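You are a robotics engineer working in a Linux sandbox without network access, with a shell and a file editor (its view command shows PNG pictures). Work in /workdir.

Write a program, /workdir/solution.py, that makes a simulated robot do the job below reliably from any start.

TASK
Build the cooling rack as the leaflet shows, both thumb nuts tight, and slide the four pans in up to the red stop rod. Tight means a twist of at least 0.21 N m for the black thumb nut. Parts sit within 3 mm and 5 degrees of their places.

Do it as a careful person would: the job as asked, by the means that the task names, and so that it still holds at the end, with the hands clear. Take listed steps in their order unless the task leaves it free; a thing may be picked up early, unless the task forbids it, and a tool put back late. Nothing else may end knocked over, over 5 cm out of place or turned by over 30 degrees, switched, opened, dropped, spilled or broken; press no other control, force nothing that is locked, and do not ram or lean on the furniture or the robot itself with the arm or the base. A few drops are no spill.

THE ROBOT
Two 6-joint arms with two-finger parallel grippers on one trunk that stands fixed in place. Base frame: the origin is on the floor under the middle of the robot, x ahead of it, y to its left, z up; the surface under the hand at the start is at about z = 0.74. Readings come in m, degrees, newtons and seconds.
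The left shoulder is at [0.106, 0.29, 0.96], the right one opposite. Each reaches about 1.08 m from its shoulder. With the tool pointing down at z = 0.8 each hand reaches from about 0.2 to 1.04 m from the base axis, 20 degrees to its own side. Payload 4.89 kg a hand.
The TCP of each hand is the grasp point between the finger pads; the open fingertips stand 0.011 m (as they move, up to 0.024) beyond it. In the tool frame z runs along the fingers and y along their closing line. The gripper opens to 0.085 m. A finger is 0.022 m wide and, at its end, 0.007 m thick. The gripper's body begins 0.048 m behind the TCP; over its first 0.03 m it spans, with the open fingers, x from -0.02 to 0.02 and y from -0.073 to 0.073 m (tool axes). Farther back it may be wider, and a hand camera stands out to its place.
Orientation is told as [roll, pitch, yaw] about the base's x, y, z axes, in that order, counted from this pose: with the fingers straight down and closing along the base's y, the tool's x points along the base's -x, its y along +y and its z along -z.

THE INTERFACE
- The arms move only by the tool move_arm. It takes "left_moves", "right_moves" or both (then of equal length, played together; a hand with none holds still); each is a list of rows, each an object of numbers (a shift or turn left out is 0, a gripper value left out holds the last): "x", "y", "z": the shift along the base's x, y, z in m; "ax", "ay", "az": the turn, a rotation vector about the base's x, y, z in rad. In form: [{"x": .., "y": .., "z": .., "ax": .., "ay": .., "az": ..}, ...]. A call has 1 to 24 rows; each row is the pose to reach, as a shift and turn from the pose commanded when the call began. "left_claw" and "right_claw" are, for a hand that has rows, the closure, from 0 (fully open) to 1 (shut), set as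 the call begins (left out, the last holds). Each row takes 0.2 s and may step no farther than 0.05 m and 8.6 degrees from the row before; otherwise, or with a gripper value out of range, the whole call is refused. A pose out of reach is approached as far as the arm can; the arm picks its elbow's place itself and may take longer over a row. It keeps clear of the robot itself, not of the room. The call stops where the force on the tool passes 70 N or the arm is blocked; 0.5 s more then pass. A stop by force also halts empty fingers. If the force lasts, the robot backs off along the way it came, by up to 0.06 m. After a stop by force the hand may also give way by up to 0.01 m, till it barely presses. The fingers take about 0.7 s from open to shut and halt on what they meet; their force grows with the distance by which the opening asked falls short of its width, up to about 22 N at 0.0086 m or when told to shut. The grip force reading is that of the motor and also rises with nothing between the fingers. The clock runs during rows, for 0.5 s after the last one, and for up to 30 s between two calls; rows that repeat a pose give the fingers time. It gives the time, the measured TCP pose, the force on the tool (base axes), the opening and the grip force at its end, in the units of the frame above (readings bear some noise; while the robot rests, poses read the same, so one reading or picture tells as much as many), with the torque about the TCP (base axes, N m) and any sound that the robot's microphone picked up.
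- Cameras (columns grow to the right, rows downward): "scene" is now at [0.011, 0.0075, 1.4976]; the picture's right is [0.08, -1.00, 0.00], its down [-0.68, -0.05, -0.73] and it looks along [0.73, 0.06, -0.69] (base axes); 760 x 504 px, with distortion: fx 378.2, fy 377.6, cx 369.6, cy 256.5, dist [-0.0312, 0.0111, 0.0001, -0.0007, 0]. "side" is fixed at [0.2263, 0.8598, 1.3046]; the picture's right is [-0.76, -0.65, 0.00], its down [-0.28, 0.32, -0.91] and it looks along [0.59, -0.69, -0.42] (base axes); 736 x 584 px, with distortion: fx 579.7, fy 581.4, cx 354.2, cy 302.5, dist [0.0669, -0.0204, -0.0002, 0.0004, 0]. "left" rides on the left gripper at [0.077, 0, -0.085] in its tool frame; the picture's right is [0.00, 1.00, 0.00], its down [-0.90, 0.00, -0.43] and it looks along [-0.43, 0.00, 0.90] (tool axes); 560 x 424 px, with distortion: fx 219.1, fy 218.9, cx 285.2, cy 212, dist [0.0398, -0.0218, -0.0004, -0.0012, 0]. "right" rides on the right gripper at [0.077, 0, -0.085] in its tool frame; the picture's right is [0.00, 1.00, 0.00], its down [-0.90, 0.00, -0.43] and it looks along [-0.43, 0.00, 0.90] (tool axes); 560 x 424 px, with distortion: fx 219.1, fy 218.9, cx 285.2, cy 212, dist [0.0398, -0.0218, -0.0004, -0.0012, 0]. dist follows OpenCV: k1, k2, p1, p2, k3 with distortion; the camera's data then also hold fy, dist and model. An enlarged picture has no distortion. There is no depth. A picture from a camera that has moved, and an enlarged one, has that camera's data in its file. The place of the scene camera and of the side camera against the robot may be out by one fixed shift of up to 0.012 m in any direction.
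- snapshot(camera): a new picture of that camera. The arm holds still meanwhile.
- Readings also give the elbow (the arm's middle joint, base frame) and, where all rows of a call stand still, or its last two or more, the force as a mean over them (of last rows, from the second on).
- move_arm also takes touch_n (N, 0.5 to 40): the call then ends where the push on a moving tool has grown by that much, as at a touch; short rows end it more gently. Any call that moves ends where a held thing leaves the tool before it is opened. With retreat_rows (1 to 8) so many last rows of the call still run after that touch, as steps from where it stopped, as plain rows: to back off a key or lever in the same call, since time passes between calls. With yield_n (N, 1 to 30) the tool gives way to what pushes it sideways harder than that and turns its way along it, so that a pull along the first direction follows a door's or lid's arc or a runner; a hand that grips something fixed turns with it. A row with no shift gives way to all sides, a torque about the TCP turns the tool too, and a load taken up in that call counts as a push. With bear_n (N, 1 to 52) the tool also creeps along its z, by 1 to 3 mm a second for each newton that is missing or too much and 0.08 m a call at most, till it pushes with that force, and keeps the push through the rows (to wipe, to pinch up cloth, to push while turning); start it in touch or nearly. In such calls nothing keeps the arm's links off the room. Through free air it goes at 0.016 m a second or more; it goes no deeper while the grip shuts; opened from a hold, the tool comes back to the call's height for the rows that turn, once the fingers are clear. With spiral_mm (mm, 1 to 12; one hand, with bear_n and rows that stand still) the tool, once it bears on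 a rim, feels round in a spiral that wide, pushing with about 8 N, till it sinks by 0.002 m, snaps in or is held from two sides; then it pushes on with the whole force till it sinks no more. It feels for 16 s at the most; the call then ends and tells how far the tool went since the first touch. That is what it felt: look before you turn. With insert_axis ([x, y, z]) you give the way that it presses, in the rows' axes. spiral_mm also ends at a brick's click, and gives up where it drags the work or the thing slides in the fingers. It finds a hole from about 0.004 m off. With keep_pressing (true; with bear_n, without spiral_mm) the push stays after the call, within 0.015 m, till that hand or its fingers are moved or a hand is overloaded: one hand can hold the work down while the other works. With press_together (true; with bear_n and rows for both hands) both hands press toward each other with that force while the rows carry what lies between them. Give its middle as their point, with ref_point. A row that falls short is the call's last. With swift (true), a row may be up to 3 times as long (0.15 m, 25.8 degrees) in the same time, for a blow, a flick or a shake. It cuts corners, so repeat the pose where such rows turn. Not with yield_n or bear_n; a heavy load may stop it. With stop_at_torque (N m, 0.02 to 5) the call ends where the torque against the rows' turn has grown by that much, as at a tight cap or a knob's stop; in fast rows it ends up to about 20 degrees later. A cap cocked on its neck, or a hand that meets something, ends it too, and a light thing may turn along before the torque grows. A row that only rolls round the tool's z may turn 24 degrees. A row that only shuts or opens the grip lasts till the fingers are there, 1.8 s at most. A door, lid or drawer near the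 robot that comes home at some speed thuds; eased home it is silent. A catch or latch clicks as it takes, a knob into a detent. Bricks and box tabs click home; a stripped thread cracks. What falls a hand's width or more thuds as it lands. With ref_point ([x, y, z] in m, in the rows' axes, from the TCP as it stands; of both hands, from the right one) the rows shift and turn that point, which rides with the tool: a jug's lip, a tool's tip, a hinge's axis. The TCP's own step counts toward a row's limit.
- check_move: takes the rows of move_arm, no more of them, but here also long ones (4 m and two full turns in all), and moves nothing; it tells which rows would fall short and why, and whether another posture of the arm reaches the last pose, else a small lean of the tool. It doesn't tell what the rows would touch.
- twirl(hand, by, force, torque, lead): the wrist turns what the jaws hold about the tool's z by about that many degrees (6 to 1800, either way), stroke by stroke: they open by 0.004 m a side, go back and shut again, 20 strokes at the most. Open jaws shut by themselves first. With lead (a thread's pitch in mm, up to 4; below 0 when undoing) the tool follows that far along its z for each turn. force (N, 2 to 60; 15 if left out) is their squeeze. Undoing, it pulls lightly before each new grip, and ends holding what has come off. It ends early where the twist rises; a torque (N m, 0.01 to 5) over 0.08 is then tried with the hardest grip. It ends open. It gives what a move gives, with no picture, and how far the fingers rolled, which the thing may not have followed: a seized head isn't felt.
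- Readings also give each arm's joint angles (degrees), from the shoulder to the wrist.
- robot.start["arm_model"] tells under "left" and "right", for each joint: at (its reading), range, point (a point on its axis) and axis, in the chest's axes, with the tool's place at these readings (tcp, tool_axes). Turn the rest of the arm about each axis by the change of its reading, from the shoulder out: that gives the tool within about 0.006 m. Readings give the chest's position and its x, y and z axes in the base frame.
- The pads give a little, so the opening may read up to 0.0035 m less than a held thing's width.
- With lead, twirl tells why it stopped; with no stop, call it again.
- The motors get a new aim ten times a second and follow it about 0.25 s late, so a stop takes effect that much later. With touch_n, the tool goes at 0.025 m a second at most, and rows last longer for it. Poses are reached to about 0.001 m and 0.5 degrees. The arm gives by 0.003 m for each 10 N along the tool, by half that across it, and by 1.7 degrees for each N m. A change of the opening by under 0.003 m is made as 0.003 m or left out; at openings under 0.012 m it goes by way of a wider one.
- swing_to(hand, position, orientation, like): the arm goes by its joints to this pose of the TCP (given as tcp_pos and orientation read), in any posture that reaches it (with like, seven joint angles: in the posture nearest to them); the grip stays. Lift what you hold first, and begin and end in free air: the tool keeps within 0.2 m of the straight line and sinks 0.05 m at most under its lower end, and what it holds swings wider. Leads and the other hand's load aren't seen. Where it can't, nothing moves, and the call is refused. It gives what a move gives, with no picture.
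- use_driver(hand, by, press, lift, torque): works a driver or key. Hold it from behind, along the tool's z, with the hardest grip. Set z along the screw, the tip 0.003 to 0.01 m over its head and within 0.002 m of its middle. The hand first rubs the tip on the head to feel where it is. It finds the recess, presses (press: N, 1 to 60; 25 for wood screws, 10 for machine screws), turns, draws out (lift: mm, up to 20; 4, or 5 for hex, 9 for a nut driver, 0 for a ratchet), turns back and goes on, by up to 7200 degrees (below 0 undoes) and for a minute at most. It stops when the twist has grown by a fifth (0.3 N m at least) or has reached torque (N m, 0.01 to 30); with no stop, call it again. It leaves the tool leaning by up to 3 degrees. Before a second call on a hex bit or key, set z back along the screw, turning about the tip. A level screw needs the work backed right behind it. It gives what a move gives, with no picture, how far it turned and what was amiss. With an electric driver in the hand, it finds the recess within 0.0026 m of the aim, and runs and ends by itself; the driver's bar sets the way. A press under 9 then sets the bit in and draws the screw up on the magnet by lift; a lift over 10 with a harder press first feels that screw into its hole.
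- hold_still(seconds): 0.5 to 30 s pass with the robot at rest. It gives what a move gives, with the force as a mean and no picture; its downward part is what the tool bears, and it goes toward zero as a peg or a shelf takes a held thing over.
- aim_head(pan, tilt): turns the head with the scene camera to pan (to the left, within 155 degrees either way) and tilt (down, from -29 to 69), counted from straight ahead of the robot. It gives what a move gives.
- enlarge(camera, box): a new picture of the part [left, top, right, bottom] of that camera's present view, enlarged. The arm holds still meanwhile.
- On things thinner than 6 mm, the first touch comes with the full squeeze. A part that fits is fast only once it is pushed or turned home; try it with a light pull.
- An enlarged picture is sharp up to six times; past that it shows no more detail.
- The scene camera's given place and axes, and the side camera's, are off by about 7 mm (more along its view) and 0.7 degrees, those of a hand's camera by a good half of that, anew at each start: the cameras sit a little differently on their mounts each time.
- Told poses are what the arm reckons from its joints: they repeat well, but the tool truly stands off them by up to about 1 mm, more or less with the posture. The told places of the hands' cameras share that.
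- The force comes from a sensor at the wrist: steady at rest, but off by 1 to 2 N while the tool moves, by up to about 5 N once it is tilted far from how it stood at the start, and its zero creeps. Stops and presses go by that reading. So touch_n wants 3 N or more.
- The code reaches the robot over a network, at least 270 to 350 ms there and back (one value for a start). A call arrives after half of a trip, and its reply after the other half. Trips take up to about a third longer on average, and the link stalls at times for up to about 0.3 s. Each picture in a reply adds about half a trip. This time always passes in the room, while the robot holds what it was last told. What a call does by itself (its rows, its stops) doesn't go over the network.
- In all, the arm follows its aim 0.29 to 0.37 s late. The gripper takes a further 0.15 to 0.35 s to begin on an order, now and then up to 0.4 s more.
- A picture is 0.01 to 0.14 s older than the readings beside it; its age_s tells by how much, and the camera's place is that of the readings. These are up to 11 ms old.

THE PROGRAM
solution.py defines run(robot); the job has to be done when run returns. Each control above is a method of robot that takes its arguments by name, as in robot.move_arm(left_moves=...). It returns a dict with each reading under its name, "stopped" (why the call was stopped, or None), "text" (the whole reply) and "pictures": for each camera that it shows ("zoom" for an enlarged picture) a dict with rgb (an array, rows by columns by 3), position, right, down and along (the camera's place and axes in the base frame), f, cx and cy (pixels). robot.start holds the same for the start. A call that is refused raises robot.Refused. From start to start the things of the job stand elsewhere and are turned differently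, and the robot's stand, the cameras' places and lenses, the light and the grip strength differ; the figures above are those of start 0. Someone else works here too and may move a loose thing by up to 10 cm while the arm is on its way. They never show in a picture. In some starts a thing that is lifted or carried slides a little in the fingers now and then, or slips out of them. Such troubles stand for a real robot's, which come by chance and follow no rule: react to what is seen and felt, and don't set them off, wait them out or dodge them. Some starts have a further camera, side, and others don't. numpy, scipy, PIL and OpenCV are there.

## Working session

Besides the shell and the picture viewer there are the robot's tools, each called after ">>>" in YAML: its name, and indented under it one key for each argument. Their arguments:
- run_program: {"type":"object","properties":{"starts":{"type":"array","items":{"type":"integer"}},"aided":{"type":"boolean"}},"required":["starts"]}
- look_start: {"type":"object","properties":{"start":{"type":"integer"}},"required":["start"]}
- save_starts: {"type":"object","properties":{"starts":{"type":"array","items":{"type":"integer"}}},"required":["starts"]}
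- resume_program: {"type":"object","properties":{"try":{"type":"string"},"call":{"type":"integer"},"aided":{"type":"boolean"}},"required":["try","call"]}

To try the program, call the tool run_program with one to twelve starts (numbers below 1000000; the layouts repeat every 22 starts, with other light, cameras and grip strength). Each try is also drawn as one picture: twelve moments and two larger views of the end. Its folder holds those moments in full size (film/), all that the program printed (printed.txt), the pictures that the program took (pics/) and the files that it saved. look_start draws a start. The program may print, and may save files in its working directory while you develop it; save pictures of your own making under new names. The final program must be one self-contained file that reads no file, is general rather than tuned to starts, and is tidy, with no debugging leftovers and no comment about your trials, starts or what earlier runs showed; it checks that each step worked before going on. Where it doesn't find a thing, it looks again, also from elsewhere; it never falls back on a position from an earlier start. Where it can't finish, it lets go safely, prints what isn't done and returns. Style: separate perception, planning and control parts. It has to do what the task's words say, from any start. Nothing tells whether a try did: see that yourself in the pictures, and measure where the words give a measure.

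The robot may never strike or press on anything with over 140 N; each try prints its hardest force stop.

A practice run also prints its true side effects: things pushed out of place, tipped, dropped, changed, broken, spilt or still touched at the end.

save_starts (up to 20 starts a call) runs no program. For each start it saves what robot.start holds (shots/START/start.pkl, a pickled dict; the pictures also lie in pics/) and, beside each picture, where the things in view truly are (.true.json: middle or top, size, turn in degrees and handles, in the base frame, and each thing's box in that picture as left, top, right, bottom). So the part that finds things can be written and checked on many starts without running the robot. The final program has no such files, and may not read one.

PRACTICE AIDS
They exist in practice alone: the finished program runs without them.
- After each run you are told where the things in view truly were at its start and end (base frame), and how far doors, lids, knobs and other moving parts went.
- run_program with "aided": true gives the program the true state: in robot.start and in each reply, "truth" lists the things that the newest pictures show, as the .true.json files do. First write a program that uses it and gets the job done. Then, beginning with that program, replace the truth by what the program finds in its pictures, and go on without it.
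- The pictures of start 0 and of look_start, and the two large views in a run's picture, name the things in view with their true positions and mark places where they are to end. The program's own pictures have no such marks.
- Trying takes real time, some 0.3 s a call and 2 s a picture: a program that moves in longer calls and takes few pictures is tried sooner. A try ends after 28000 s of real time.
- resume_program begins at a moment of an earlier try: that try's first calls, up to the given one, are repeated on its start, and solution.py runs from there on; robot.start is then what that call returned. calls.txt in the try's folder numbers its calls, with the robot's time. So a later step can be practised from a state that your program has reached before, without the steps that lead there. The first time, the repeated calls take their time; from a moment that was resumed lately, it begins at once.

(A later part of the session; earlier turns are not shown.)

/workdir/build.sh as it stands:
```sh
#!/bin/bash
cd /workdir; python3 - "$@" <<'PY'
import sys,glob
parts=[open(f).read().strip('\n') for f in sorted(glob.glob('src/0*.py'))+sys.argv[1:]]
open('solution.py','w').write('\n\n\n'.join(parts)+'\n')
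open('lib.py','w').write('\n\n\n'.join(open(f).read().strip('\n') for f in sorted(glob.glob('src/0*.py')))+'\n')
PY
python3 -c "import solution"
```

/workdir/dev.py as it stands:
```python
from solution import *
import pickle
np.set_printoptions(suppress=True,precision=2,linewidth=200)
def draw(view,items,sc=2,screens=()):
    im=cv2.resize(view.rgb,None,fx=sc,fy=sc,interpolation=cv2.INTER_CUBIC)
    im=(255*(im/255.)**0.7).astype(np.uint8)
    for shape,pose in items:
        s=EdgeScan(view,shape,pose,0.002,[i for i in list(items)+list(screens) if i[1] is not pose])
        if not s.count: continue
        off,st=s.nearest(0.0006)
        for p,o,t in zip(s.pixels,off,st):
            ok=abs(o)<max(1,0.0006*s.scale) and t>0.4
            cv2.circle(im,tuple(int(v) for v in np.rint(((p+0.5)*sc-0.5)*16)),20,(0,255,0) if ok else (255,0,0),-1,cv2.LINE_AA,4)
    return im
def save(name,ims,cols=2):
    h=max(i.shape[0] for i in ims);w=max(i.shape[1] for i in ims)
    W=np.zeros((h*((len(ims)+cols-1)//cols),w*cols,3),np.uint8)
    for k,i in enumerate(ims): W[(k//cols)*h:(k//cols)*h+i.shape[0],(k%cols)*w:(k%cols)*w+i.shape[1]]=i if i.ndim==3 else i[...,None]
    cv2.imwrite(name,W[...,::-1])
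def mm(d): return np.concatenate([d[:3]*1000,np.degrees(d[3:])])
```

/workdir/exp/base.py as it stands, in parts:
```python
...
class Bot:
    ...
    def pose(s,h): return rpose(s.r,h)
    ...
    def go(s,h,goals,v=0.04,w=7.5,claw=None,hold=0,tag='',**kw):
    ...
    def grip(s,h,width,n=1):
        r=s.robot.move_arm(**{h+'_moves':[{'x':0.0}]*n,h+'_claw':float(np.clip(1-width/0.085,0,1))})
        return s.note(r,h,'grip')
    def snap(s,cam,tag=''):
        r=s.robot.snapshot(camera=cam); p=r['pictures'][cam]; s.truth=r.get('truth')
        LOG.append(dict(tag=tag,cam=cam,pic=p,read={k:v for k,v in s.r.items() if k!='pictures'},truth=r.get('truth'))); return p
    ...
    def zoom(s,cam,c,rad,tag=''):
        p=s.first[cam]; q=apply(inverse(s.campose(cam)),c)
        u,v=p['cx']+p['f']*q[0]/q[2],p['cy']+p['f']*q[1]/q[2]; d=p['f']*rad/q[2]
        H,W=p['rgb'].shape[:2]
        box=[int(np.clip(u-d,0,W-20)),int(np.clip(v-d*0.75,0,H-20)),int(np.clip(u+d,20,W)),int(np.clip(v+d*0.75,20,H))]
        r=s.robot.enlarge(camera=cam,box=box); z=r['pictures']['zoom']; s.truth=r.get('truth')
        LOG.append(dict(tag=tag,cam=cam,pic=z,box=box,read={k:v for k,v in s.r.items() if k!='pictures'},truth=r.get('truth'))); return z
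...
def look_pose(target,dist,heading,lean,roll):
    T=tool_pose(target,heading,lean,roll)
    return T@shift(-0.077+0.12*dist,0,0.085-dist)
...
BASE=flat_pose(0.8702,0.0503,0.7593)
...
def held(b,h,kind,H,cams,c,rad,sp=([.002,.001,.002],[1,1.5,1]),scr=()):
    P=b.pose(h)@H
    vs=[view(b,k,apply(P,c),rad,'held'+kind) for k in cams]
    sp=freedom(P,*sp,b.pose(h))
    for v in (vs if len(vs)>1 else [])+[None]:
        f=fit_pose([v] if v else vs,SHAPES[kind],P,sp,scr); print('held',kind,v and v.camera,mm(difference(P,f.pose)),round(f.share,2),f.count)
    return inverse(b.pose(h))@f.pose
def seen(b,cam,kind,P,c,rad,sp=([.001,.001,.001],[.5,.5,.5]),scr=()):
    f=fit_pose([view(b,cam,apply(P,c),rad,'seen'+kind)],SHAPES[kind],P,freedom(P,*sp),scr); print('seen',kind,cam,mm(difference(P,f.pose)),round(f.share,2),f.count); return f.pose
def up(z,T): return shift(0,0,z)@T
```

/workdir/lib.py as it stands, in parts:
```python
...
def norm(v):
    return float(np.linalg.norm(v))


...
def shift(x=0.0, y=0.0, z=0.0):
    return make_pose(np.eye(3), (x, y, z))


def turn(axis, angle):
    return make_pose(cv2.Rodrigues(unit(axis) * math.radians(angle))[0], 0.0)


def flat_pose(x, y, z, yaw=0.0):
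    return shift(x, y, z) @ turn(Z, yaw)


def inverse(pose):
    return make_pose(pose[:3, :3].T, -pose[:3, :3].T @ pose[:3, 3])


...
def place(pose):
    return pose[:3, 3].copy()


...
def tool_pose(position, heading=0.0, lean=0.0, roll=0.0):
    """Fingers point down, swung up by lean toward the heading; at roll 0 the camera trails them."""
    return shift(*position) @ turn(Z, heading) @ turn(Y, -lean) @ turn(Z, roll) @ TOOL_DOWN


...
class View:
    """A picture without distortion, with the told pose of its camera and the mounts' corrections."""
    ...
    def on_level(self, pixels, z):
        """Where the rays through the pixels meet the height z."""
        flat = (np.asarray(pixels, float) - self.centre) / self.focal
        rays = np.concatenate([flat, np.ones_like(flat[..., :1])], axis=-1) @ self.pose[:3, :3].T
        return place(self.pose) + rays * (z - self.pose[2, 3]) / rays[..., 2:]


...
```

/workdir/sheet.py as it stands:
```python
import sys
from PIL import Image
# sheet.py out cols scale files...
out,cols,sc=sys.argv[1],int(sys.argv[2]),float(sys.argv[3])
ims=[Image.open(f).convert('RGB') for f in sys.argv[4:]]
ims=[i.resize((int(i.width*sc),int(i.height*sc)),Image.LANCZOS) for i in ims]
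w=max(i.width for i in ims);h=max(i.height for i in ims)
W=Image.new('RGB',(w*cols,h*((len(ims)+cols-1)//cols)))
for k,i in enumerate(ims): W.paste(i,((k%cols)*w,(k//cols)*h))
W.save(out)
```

```bash
cd /workdir && python3 - <<'E'
import pickle,glob,json
import numpy as np
for s in range(22):
    d=glob.glob(f'runs/01[12]_start{s}')[0]
    L=pickle.load(open(d+'/log.pkl','rb'))
    T=L[0]['truth']
    st=pickle.load(open(f'shots/{s}/start.pkl','rb'))
    print(s,' '.join('%s(%d,%d,%d)'%(t['name'].split()[-1][:1],t['centre'][0]*100,t['centre'][1]*100,(t['yaw']+180)%180-90) for t in T[1:]), st['left_tcp_pos'], st['right_tcp_pos'], 'side' in st['pictures'])
print(st['arm_model']); print(st.keys())
E
python3 sheet.py pics/a.png 3 0.8 runs/010_start0/pics/30[0-7]*.png runs/010_start0/film/11*.png
```

```text
0 f(88,48,-23) r(78,56,67) b(79,-34,88) p(69,-13,6) p(85,-21,-4) p(93,29,3) p(74,31,-5) n(88,-47,-79) n(79,-41,20) [0.6259, 0.4791, 1.0643] [0.5929, -0.1569, 1.0389] True
1 f(85,26,-2) r(73,30,88) b(87,-64,-69) p(69,-31,-5) p(94,-41,-25) p(96,12,76) p(69,11,-6) n(80,-38,-6) n(76,-50,72) [0.5202, 0.2085, 1.0582] [0.5204, -0.2086, 1.0305] True
2 f(92,45,25) r(80,43,-65) b(91,-47,78) p(69,-21,7) p(91,-24,-78) p(99,23,85) p(72,24,14) n(90,-55,58) n(65,-41,-89) [0.5584, 0.3583, 1.11] [0.5436, -0.1368, 1.0527] True
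3 f(92,41,-4) r(80,45,86) b(77,-31,0) p(68,-18,0) p(90,-24,-13) p(90,24,-7) p(71,26,-17) n(65,-33,36) n(71,-46,-15) [0.6976, 0.4073, 1.0205] [0.536, -0.1618, 1.0926] True
4 f(91,34,-10) r(80,39,80) b(71,-65,-75) p(70,-39,-7) p(90,-41,63) p(93,16,-10) p(69,12,-3) n(72,-56,-27) n(91,-63,45) [0.6376, 0.2765, 1.0584] [0.5283, -0.188, 1.1144] True
5 f(94,36,3) r(82,39,-87) b(73,-43,-87) p(68,-30,0) p(89,-32,88) p(102,18,73) p(70,19,-9) n(95,-46,-69) n(71,-51,64) [0.6014, 0.3009, 1.031] [0.528, -0.188, 1.1154] True
6 f(87,45,-3) r(75,49,87) b(79,-36,-86) p(70,-19,-2) p(87,-19,2) p(93,33,86) p(70,30,-6) n(86,-43,80) n(69,-44,41) [0.6379, 0.386, 1.0144] [0.5355, -0.1662, 1.0167] True
7 f(85,36,3) r(73,39,-87) b(87,-46,-83) p(69,-25,-4) p(92,-30,8) p(101,21,72) p(68,14,12) n(94,-55,33) n(74,-54,-10) [0.6443, 0.3628, 1.1172] [0.5259, -0.1936, 1.0526] True
8 f(83,33,0) r(71,36,-90) b(73,-46,81) p(70,-29,-3) p(86,-29,7) p(90,20,2) p(70,19,1) n(90,-45,19) n(74,-57,-71) [0.6366, 0.2643, 1.096] [0.643, -0.1946, 1.0873] True
9 f(88,31,-19) r(78,38,71) b(78,-62,-86) p(72,-29,-1) p(91,-34,79) p(98,16,83) p(74,12,2) n(85,-54,-30) n(93,-49,87) [0.5353, 0.1666, 1.0981] [0.6496, -0.2914, 1.0878] True
10 f(89,36,-18) r(78,42,72) b(86,-44,80) p(70,-26,0) p(89,-28,77) p(95,20,-4) p(76,19,87) n(66,-47,-28) n(85,-52,29) [0.5948, 0.2465, 1.0984] [0.5567, -0.2082, 1.0439] True
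11 f(91,45,13) r(78,46,-77) b(82,-38,85) p(69,-18,-3) p(89,-24,3) p(95,27,31) p(73,28,2) n(86,-44,-89) n(88,-49,66) [0.68, 0.3578, 1.0243] [0.5864, -0.2311, 1.028] True
12 f(87,30,8) r(75,31,-82) b(66,-60,12) p(69,-40,88) p(93,-36,-37) p(87,17,-90) p(69,10,-5) n(79,-54,66) n(76,-26,33) [0.5852, 0.2439, 1.0235] [0.5876, -0.213, 1.0298] True
13 f(79,37,1) r(67,40,-89) b(74,-43,-82) p(67,-25,5) p(89,-28,-1) p(93,20,6) p(68,10,14) n(76,-55,2) n(84,-54,89) [0.6241, 0.3546, 1.066] [0.5195, -0.2103, 1.0412] True
14 f(91,38,16) r(79,38,-74) b(91,-46,-81) p(70,-29,3) p(91,-27,-82) p(91,22,-89) p(68,10,-8) n(73,-50,20) n(96,-52,88) [0.5982, 0.3287, 1.0425] [0.6676, -0.2645, 1.0787] True
15 f(92,30,-6) r(80,34,84) b(85,-54,-87) p(68,-24,15) p(89,-34,-14) p(89,14,7) p(70,14,4) n(77,-46,34) n(77,-61,-82) [0.3849, 0.6184, 1.0742] [0.6856, -0.3562, 1.0704] True
16 f(85,30,31) r(73,27,-59) b(78,-54,-89) p(76,-39,-5) p(96,-41,1) p(98,9,-4) p(74,9,-4) n(79,-71,-51) n(89,-60,-48) [0.6152, 0.2235, 1.0329] [0.6495, -0.43, 1.0105] True
17 f(80,33,-17) r(69,39,73) b(79,-50,-69) p(69,-29,-11) p(89,-34,82) p(95,17,89) p(68,17,3) n(64,-53,-12) n(84,-60,-9) [0.6042, 0.2297, 1.0939] [0.5354, -0.1666, 1.0398] True
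18 f(87,48,-16) r(76,54,74) b(71,-24,-53) p(68,-2,2) p(91,-21,5) p(101,29,57) p(69,28,-6) n(79,-52,-17) n(86,-41,-32) [0.5476, 0.3107, 1.0274] [0.6188, -0.1948, 1.0804] True
19 f(76,41,-1) r(64,44,89) b(71,-46,-56) p(70,-24,-1) p(94,-20,-90) p(94,26,-7) p(67,17,1) n(80,-21,-86) n(95,-39,-53) [0.6339, 0.4811, 1.0867] [0.6406, -0.1066, 1.0212] True
20 f(85,37,-30) r(77,46,60) b(79,-45,82) p(69,-20,0) p(93,-30,-2) p(89,19,79) p(69,16,-8) n(80,-63,-66) n(79,-56,-22) [0.5774, 0.2787, 1.1174] [0.5759, -0.1721, 1.0169] True
21 f(93,40,-1) r(81,43,89) b(89,-51,-87) p(72,-30,-81) p(94,-34,11) p(96,19,80) p(69,9,-4) n(91,-59,-65) n(82,-59,-73) [0.5982, 0.3302, 1.0425] [0.538, -0.1569, 1.0197] True
{'left': {'at': [-4.73, 6.61, 0.0, 97.81, 104.49, 90.02, -4.71], 'range': [[-170.0, 170.0], [-95.0, 112.0], [0.0, 0.0], [2.0, 164.0], [-66.0, 273.0], [-170.0, 170.0], [-175.0, 175.0]], 'point': [[0.06, 0.42, 0.0], [0.0714, 0.2825, 0.0], [0.0714, 0.2825, 0.0], [0.1094, 0.4171, 0.4222], [0.4877, 0.4484, 0.3245], [0.4982, 0.3218, 0.3245], [0.5979, 0.3301, 0.2246]], 'axis': [[0.0, 0.0, -1.0], [-0.0825, 0.9966, 0.0], [0.0, 0.0, 0.0], [-0.0825, 0.9966, 0.0], [0.0825, -0.9966, 0.0], [0.9966, 0.0825, 0.0011], [-0.001, -0.0004, 1.0]], 'slides': [False, False, False, False, False, False, False], 'tcp': [0.5981, 0.3302, 0.0826], 'tool_axes': [[-1.0, -0.0003, -0.001], [-0.0003, 1.0, 0.0004], [0.001, 0.0004, -1.0]]}, 'right': {'at': [14.65, 7.56, 0.0, 100.2, 107.68, 90.04, 14.61], 'range': [[-170.0, 170.0], [-95.0, 112.0], [0.0, 0.0], [2.0, 164.0], [-66.0, 273.0], [-170.0, 170.0], [-175.0, 175.0]], 'point': [[0.06, -0.42, 0.0], [0.0251, -0.2865, 0.0], [0.0251, -0.2865, 0.0], [0.1123, -0.3991, 0.4213], [0.4735, -0.3047, 0.3018], [0.4414, -0.1818, 0.3018], [0.538, -0.1566, 0.2016]], 'axis': [[0.0, 0.0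, 1.0], [-0.2529, 0.9675, 0.0], [0.0, 0.0, 0.0], [-0.2529, 0.9675, 0.0], [0.2529, -0.9675, 0.0], [-0.9675, -0.2529, 0.0013], [-0.001, -0.0011, -1.0]], 'slides': [False, False, False, False, False, False, False], 'tcp': [0.5379, -0.1568, 0.0596], 'tool_axes': [[-1.0, -0.0007, 0.001], [-0.0007, 1.0, -0.0011], [-0.001, -0.0011, -1.0]]}}
dict_keys(['stopped', 'text', 't', 'left_tcp_pos', 'left_orientation', 'left_force', 'left_moment', 'left_width', 'left_finger_force', 'left_joint angles', 'left_elbow', 'right_tcp_pos', 'right_orientation', 'right_force', 'right_moment', 'right_width', 'right_finger_force', 'right_joint angles', 'right_elbow', 'chest position', 'chest axes', 'head pan, tilt', 'pictures', 'arm_model'])
```

View /workdir/pics/a.png

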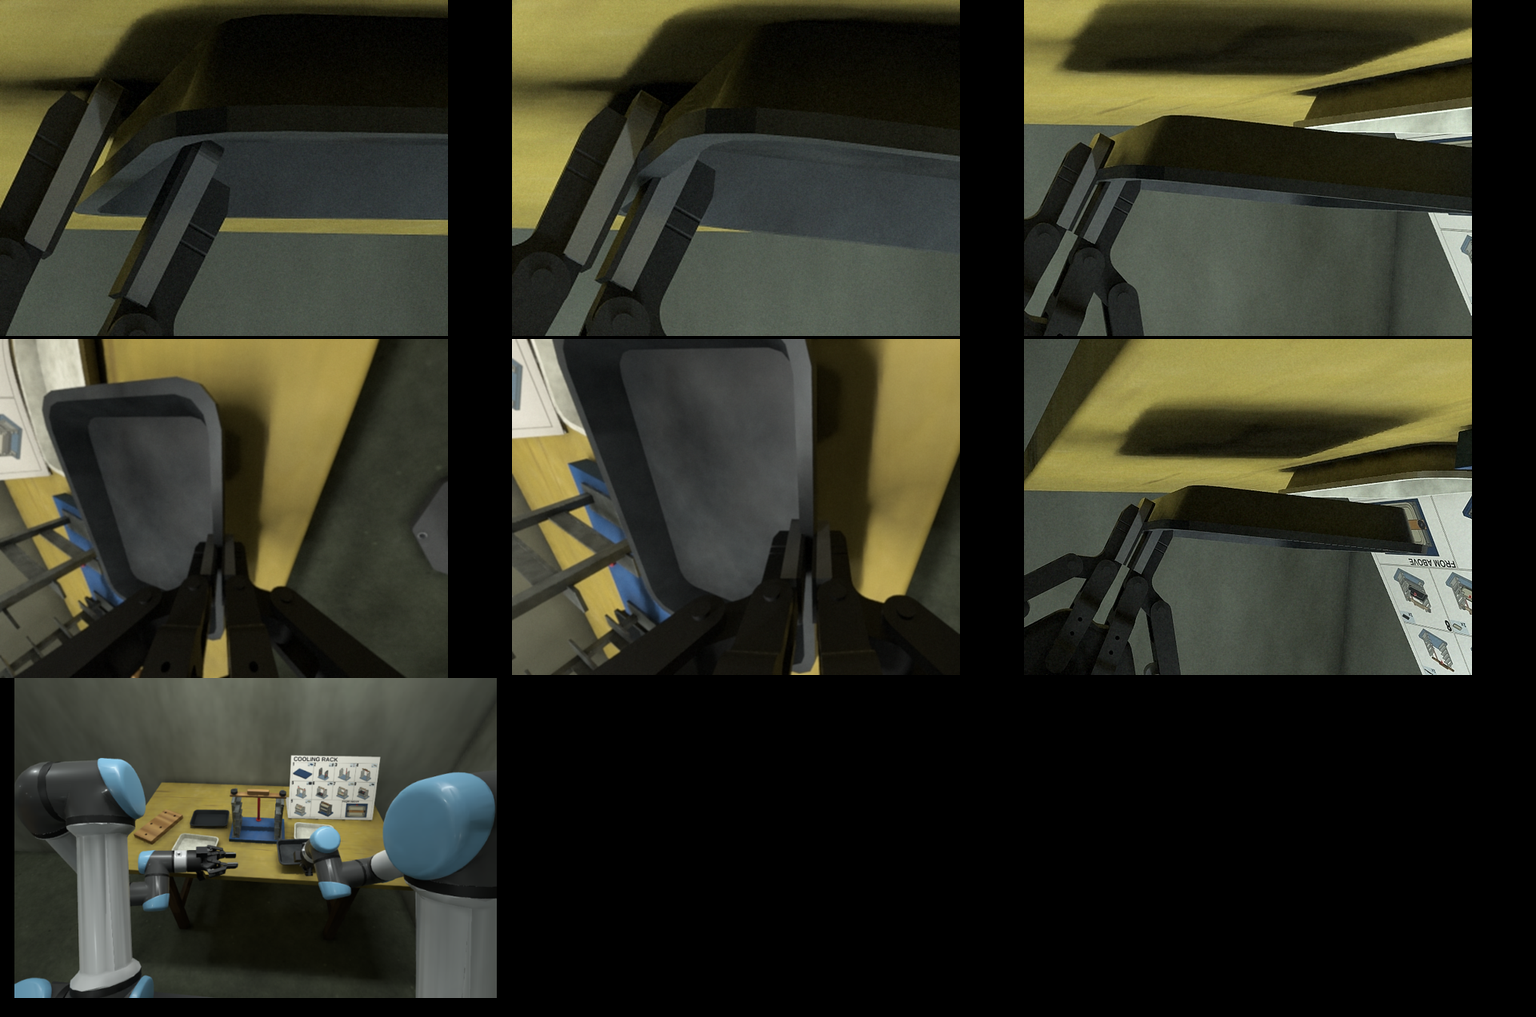

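```bash
cd /workdir && tail -3 runs/010_start0/calls.txt | cut -c1-200; cat > exp/e8.py <<'E'
def main(b):
    b.first=pickle.load(open('/workdir/shots/0/start.pkl','rb'))['pictures']
    G=tool_pose((-0.0535,0,0.006),0,22.6,90)@shift(0,0,-0.0235)
    b.go('left',[tool_pose((0.55,0.35,0.95),-30,50),look_pose((0.80,0.05,0.80),0.5,-60,65,0)])
    H=held(b,'right','pan',inverse(G),['right'],(0,0,.01),.13,([.002,.002,.002],[2,1,1]))
    S=BASE@shift(-0.0086,0,0.030)
    A=S@shift(-0.145,0,0.007)
    b.go('right',[up(0.02,b.pose('right')),up(0.02,A)@shift(-0.01)@inverse(H),A@inverse(H)],v=0.025)
    H=held(b,'right','pan',H,['right'],(0,0,.01),.16,([.002,.002,.002],[2,1,1]))
    b.snap('right')
    b.go('right',S@shift(-0.008,0,0.007)@inverse(H),v=0.006,touch_n=5)
    b.snap('right'); b.zoom('left',place(S),0.13)
    H=held(b,'right','pan',H,['right'],(0,0,.01),.16,([.002,.002,.002],[2,1,1]))
    b.go('right',[S@shift(-0.004,0,0.002)@inverse(H),S@shift(0,0,0.0003)@inverse(H)],v=0.002,touch_n=5)
    T=b.pose('right'); b.grip('right',0.014); b.zoom('left',place(S),0.13)
    seen(b,'right','pan',S,(0,0,.01),.16)
    b.go('right',T@shift(0,0,-0.04),v=0.01)
    seen(b,'right','pan',S,(0,0,.01),.16)
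    b.go('right',[shift(-0.1,0,0.02)@T@shift(0,0,-0.04),look_pose(place(S),0.3,10,45,0)])
    seen(b,'right','pan',S,(0,0,.01),.16)
    P=flat_pose(.859,-.212,.7397,-4)
    G=turn(Z,90)@tool_pose((-0.0805,0,0.006),0,22.6,-90)@shift(0,0,-0.0235)
    b.go('right',[tool_pose((0.7,-0.25,0.9),20,25,0),P@G@shift(0,0,-0.05)],claw=1-0.016/0.085)
    P=seen(b,'right','pan',P,(0,0,.01),.13,([.002,.002,.0005],[0,0,1]))
    b.go('right',P@G,v=0.01); b.grip('right',0); T=b.pose('right'); H=inverse(T)@P
    b.go('right',up(0.04,T),v=0.005); b.snap('right')
    H=held(b,'right','pan',H,['right'],(0,0,.01),.13,([.002,.002,.002],[5,1,1]))
    b.go('right',shift(-0.15,0,0.04)@T,v=0.03)
    H=held(b,'right','pan',H,['right'],(0,0,.01),.13,([.002,.002,.002],[5,1,1]))
    b.snap('side'); b.zoom('side',place(b.pose('left')@shift(0,0,-.1)),0.2)
E
./build.sh exp/base.py exp/e8.py
```

```text
257 672.0 s snapshot
258 672.5 s enlarge
259 672.9 s enlarge
```

>>> resume_program:
  try: "runs/010_start0"
  call: 256

```text
start 0: the program ran to its end; ended at 714 s after 28 calls; force stops 0; side effects: cooler pan is still touched; picture: runs/013_start0/film.png
truly, at the start (base frame, m): side frame middle [0.91, 0.541, 0.857], turned -113.0 degrees; side frame middle [0.886, 0.485, 0.857], turned -113.0 degrees; red stop rod middle [0.788, 0.561, 0.838], turned -23.0 degrees; wooden top bar middle [0.796, -0.344, 0.754], turned -2.0 degrees; black bun pan middle [0.697, -0.132, 0.75], turned -84.0 degrees; silver bun pan middle [0.859, -0.212, 0.75], turned -94.0 degrees; black bun pan middle [0.936, 0.291, 0.75], turned -87.0 degrees; silver bun pan middle [0.74, 0.315, 0.75], turned -95.0 degrees; black thumb nut middle [0.887, -0.474, 0.747], turned 11.0 degrees;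 black thumb nut middle [0.791, -0.414, 0.747], turned 110.0 degrees; wooden frame holder middle [0.866, 0.528, 0.751], turned -113.0 degrees
truly, at the end (base frame, m): side frame middle [0.86, -0.044, 0.855], turned 90.0 degrees; side frame middle [0.86, 0.144, 0.855], turned -90.0 degrees; red stop rod middle [0.933, 0.05, 0.836], turned -24.0 degrees; wooden top bar middle [0.86, 0.051, 0.959], turned 90.0 degrees; black bun pan middle [0.861, 0.049, 0.8], turned -90.0 degrees; silver bun pan middle [0.709, -0.208, 0.79], turned -94.0 degrees; black bun pan middle [0.936, 0.291, 0.75], turned -87.0 degrees; silver bun pan middle [0.74, 0.315, 0.75], turned -95.0 degrees; black thumb nut middle [0.86, -0.05, 0.96], turned 49.0 degrees; black thumb nut middle [0.86, 0.15, 0.96], turned 86.0 degrees; leaflet middle [1.082, -0.303, 0.873], turned -88.0 degrees; wooden frame holder middle [0.866, 0.528, 0.751], turned -113.0 degrees; blue rack base middle [0.87, 0.05, 0.75], turned -90.0 degrees
 err [ 0.5 -0.8  0.4] [ 0.2 -0.1 -0.3] left t 675.2 [0.616, 0.3687, 0.9912] [0.4, -64.9, -60.7] F [-2.4, 1.0, 0.9] M [0.05, -0.04, 0.17] w 0.0405 0.0 el 124.7 []
held pan None [3.85 1.06 0.66 0.24 0.11 0.28] 0.77 316
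 err [-0.9  0.4  0.1] [ 0.3 -0.1 -0. ] right t 678.6 [0.6491, 0.0505, 0.8237] [-22.8, 0.0, 89.7] F [-0.8, 0.7, -2.0] M [-0.09, -0.03, -0.04] w 0.0035 19.0 el 89.9 []
held pan None [ 0.22 -0.43 -0.56 -0.07  0.04 -0.03] 0.8 368
 err [ 0.8  0.1 -0.6] [ 0.2  0.  -0.1] right t 686.1 [0.7876, 0.0506, 0.8235] [-22.7, 0.0, 89.7] F [-1.1, 0.4, -1.5] M [-0.05, -0.02, -0.02] w 0.0035 18.2 el 65.7 []
held pan None [ 0.18  1.28  0.25 -0.11 -0.19 -0.09] 0.61 376
 err [-0.1 -0.1  0.4] [-0.4 -0.1  0.3] right t 689.6 [0.7946, 0.0489, 0.8178] [-22.6, 0.5, 90.2] F [-1.1, 0.3, -0.5] M [-0.02, 0.02, -0.01] w 0.0035 18.8 el 64.4 []
grip right t 691.5 [0.7946, 0.0489, 0.8178] [-22.6, 0.5, 90.2] F [-1.1, 0.3, -0.1] M [-0.05, -0.12, -0.01] w 0.0141 0.1 el 64.3 []
seen pan right [ 0.3   1.94 -0.16 -0.23 -0.21  0.23] 0.67 379
 err [0.2 0.3 0.1] [ 0.  -0.1  0. ] right t 694.3 [0.7794, 0.0495, 0.8548] [-22.7, 0.5, 90.2] F [-0.5, -0.1, -0.7] M [0.0, -0.1, 0.0] w 0.0141 0.0 el 66.5 []
seen pan right [ 0.16  1.45 -0.41 -0.37 -0.24  0.16] 0.65 381
 err [ 0.1 -0.  -0. ] [ 0.4 -0.  -0.3] right t 698.6 [0.7405, 0.0289, 0.9703] [0.6, -45.1, 9.3] F [-1.3, -0.2, -0.4] M [0.02, -0.15, 0.0] w 0.0141 0.0 el 88.5 []
seen pan right [-0.32 -0.81 -0.07 -0.16 -0.06  0.39] 0.68 371
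 err [-0.9 -0.3 -0.2] [ 0.1 -0.1  0.3] right t 702.8 [0.8505, -0.3208, 0.8134] [22.7, -0.1, -3.7] F [-1.1, 0.7, 0.6] M [-0.11, -0.15, -0.08] w 0.0167 0.0 el 68.0 []
seen pan right [-0.77 -0.3   0.79  0.    0.   -0.28] 0.9 416
 err [-0.1 -0.   0.1] [-0.  -0.2  0.1] right t 705.2 [0.8514, -0.3016, 0.7683] [22.6, -0.2, -4.2] F [-0.9, -0.3, 0.5] M [0.03, -0.11, -0.06] w 0.0167 0.1 el 69.0 []
grip right t 706.7 [0.8514, -0.3016, 0.7684] [22.6, -0.2, -4.2] F [-0.6, 0.3, 0.4] M [-0.1, -0.07, -0.07] w 0.0035 18.1 el 69.0 []
 err [ 0.5  0.2 -0.1] [-0.1 -0.1 -0. ] right t 709.4 [0.8519, -0.3014, 0.8083] [22.5, -0.3, -4.2] F [-1.5, 0.1, -0.8] M [-0.09, -0.2, -0.11] w 0.0035 18.2 el 68.1 []
held pan None [-0.9   4.04  0.24  0.22  0.18  0.45] 0.84 416
 err [ 0.1 -0.5 -0.3] [ 0.2  0.3 -0.1] right t 712.5 [0.7015, -0.3021, 0.8081] [22.8, 0.1, -4.3] F [-0.6, 0.1, -0.8] M [-0.1, -0.07, -0.05] w 0.0035 19.0 el 99.9 []
held pan None [ 0.71  0.34  0.26  0.05 -0.18 -0.02] 0.85 416
real 61.57422208786011
```

```bash
cd /workdir; ls runs/013_start0/pics/*.png; cd runs/013_start0/pics; f=($(ls *.png)); python3 /workdir/sheet.py /workdir/pics/a.png 3 0.85 ${f[1]} ${f[3]} ${f[4]} ${f[9]} ${f[-2]} ${f[-1]}
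```

```text
runs/013_start0/pics/306_zoom.png
runs/013_start0/pics/308_zoom.png
runs/013_start0/pics/310_zoom.png
runs/013_start0/pics/311_right.png
runs/013_start0/pics/314_right.png
runs/013_start0/pics/315_zoom.png
runs/013_start0/pics/316_zoom.png
runs/013_start0/pics/319_zoom.png
runs/013_start0/pics/320_zoom.png
runs/013_start0/pics/322_zoom.png
runs/013_start0/pics/324_zoom.png
runs/013_start0/pics/326_zoom.png
runs/013_start0/pics/330_right.png
runs/013_start0/pics/331_zoom.png
runs/013_start0/pics/333_zoom.png
runs/013_start0/pics/334_side.png
runs/013_start0/pics/335_zoom.png
```

View /workdir/pics/a.png

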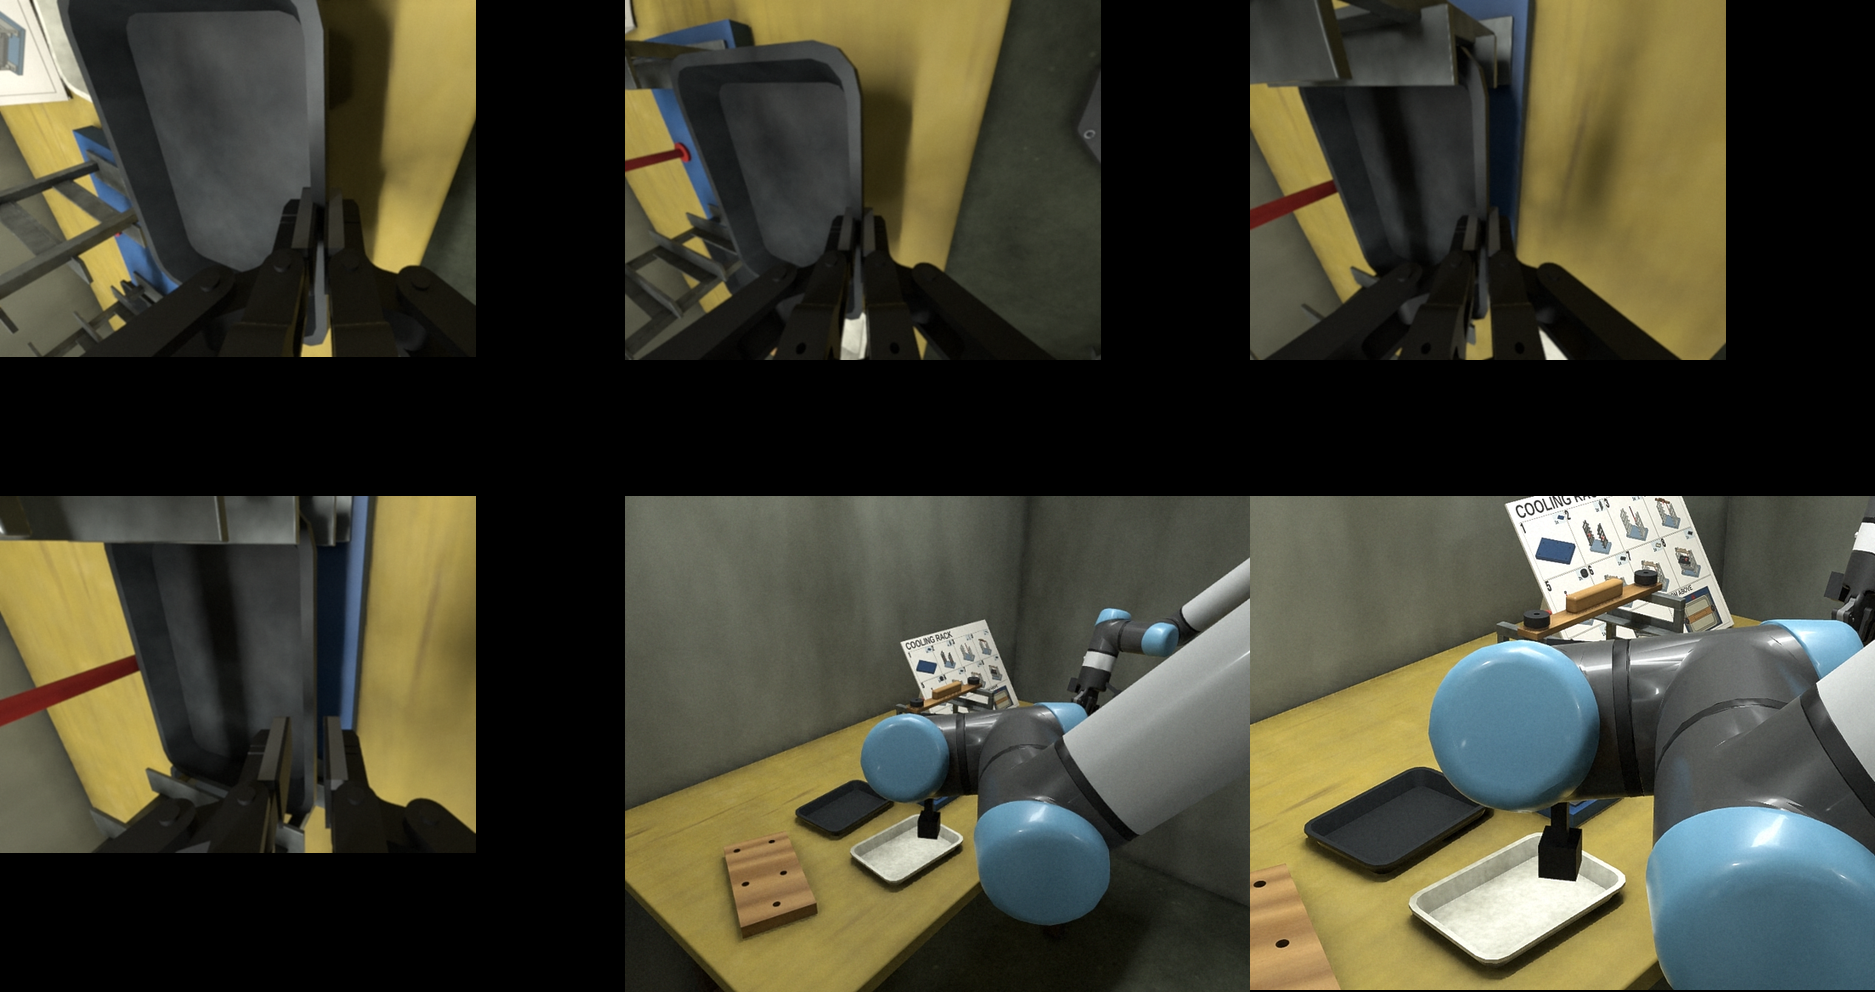

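```bash
cd /workdir && cat > t5.py <<'E'
from dev import *
import glob,json
M={k:np.eye(4) for k in('scene','side','left','right')}
for s in (0,6,7,8,9,17,18):
    L=pickle.load(open(glob.glob(f'runs/01[12]_start{s}')[0]+'/log.pkl','rb'))
    v=View('scene',L[-1]['pic'],M); g=cv2.GaussianBlur(v.rgb,(0,0),1).astype(float)
    ref=np.percentile(g[...,2],90); m=ndimage.binary_fill_holes((g[...,2]>0.7*ref)&(g[...,0]>0.6*ref))
    c=max(cv2.findContours(m.astype(np.uint8),cv2.RETR_EXTERNAL,cv2.CHAIN_APPROX_NONE)[0],key=cv2.contourArea)[:,0].astype(float)
    tl,tr,br,bl=[c[np.argmax(c@d)] for d in((-1,-1),(1,-1),(1,1),(-1,1))]
    a,b=v.on_level(np.array([bl,br]),0.74); w=norm(a-b)
    zs=np.arange(.9,1.1,.001); z=zs[np.argmin([abs(norm(np.subtract(*v.on_level(np.array([tl,tr]),z)))-w) for z in zs])]
    t=v.on_level(np.array([tl,tr]),z)
    print(s,'bottom',a,b,'w %.3f'%w,'top',(t.mean(0)-(a+b)/2)*1000,[ (x['name'],x['centre'],x['size'],x['yaw'],x['tilt']) for x in L[-1]['truth'] if 'leaf' in x['name']])
for f in glob.glob('shots/0/pics/*.true.json')[:1]: print(open(f).read()[:100])
E
python3 t5.py; grep -l leaflet shots/*/pics/*.true.json | head -3; python3 - <<'E'
from PIL import Image
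import numpy as np
a=[np.array(Image.open(f).convert('RGB')) for f in('/workdir/pics/wide00.png','/workdir/start0/pics/000_side.png')]
for k,x in enumerate(a): Image.fromarray((255*(x/255)**.5).astype(np.uint8)).save(f'/workdir/pics/g{k}.png')
E
python3 sheet.py pics/a.png 2 1 pics/g0.png pics/g1.png
```

```text
0 bottom [ 1.   -0.12  0.74] [ 1.02 -0.55  0.74] w 0.429 top [145.59   8.38 267.  ] []
6 bottom [ 0.99 -0.06  0.74] [ 0.97 -0.48  0.74] w 0.422 top [147.76  -5.87 261.  ] []
7 bottom [ 0.99 -0.16  0.74] [ 1.   -0.59  0.74] w 0.425 top [150.29   3.95 261.  ] []
8 bottom [ 1.05 -0.12  0.74] [ 1.11 -0.55  0.74] w 0.426 top [189.56  12.79 239.  ] []
9 bottom [ 1.1  -0.22  0.74] [ 1.08 -0.65  0.74] w 0.430 top [152.68  -7.37 264.  ] []
17 bottom [ 1.04 -0.21  0.74] [ 1.09 -0.63  0.74] w 0.421 top [177.47   6.98 240.  ] []
18 bottom [ 1.05 -0.06  0.74] [ 1.07 -0.48  0.74] w 0.427 top [146.97   7.28 267.  ] []
{"time_s": 0.0, "things": [{"name": "side frame", "centre": [0.91, 0.541, 0.857], "size": [0.036, 0.
```

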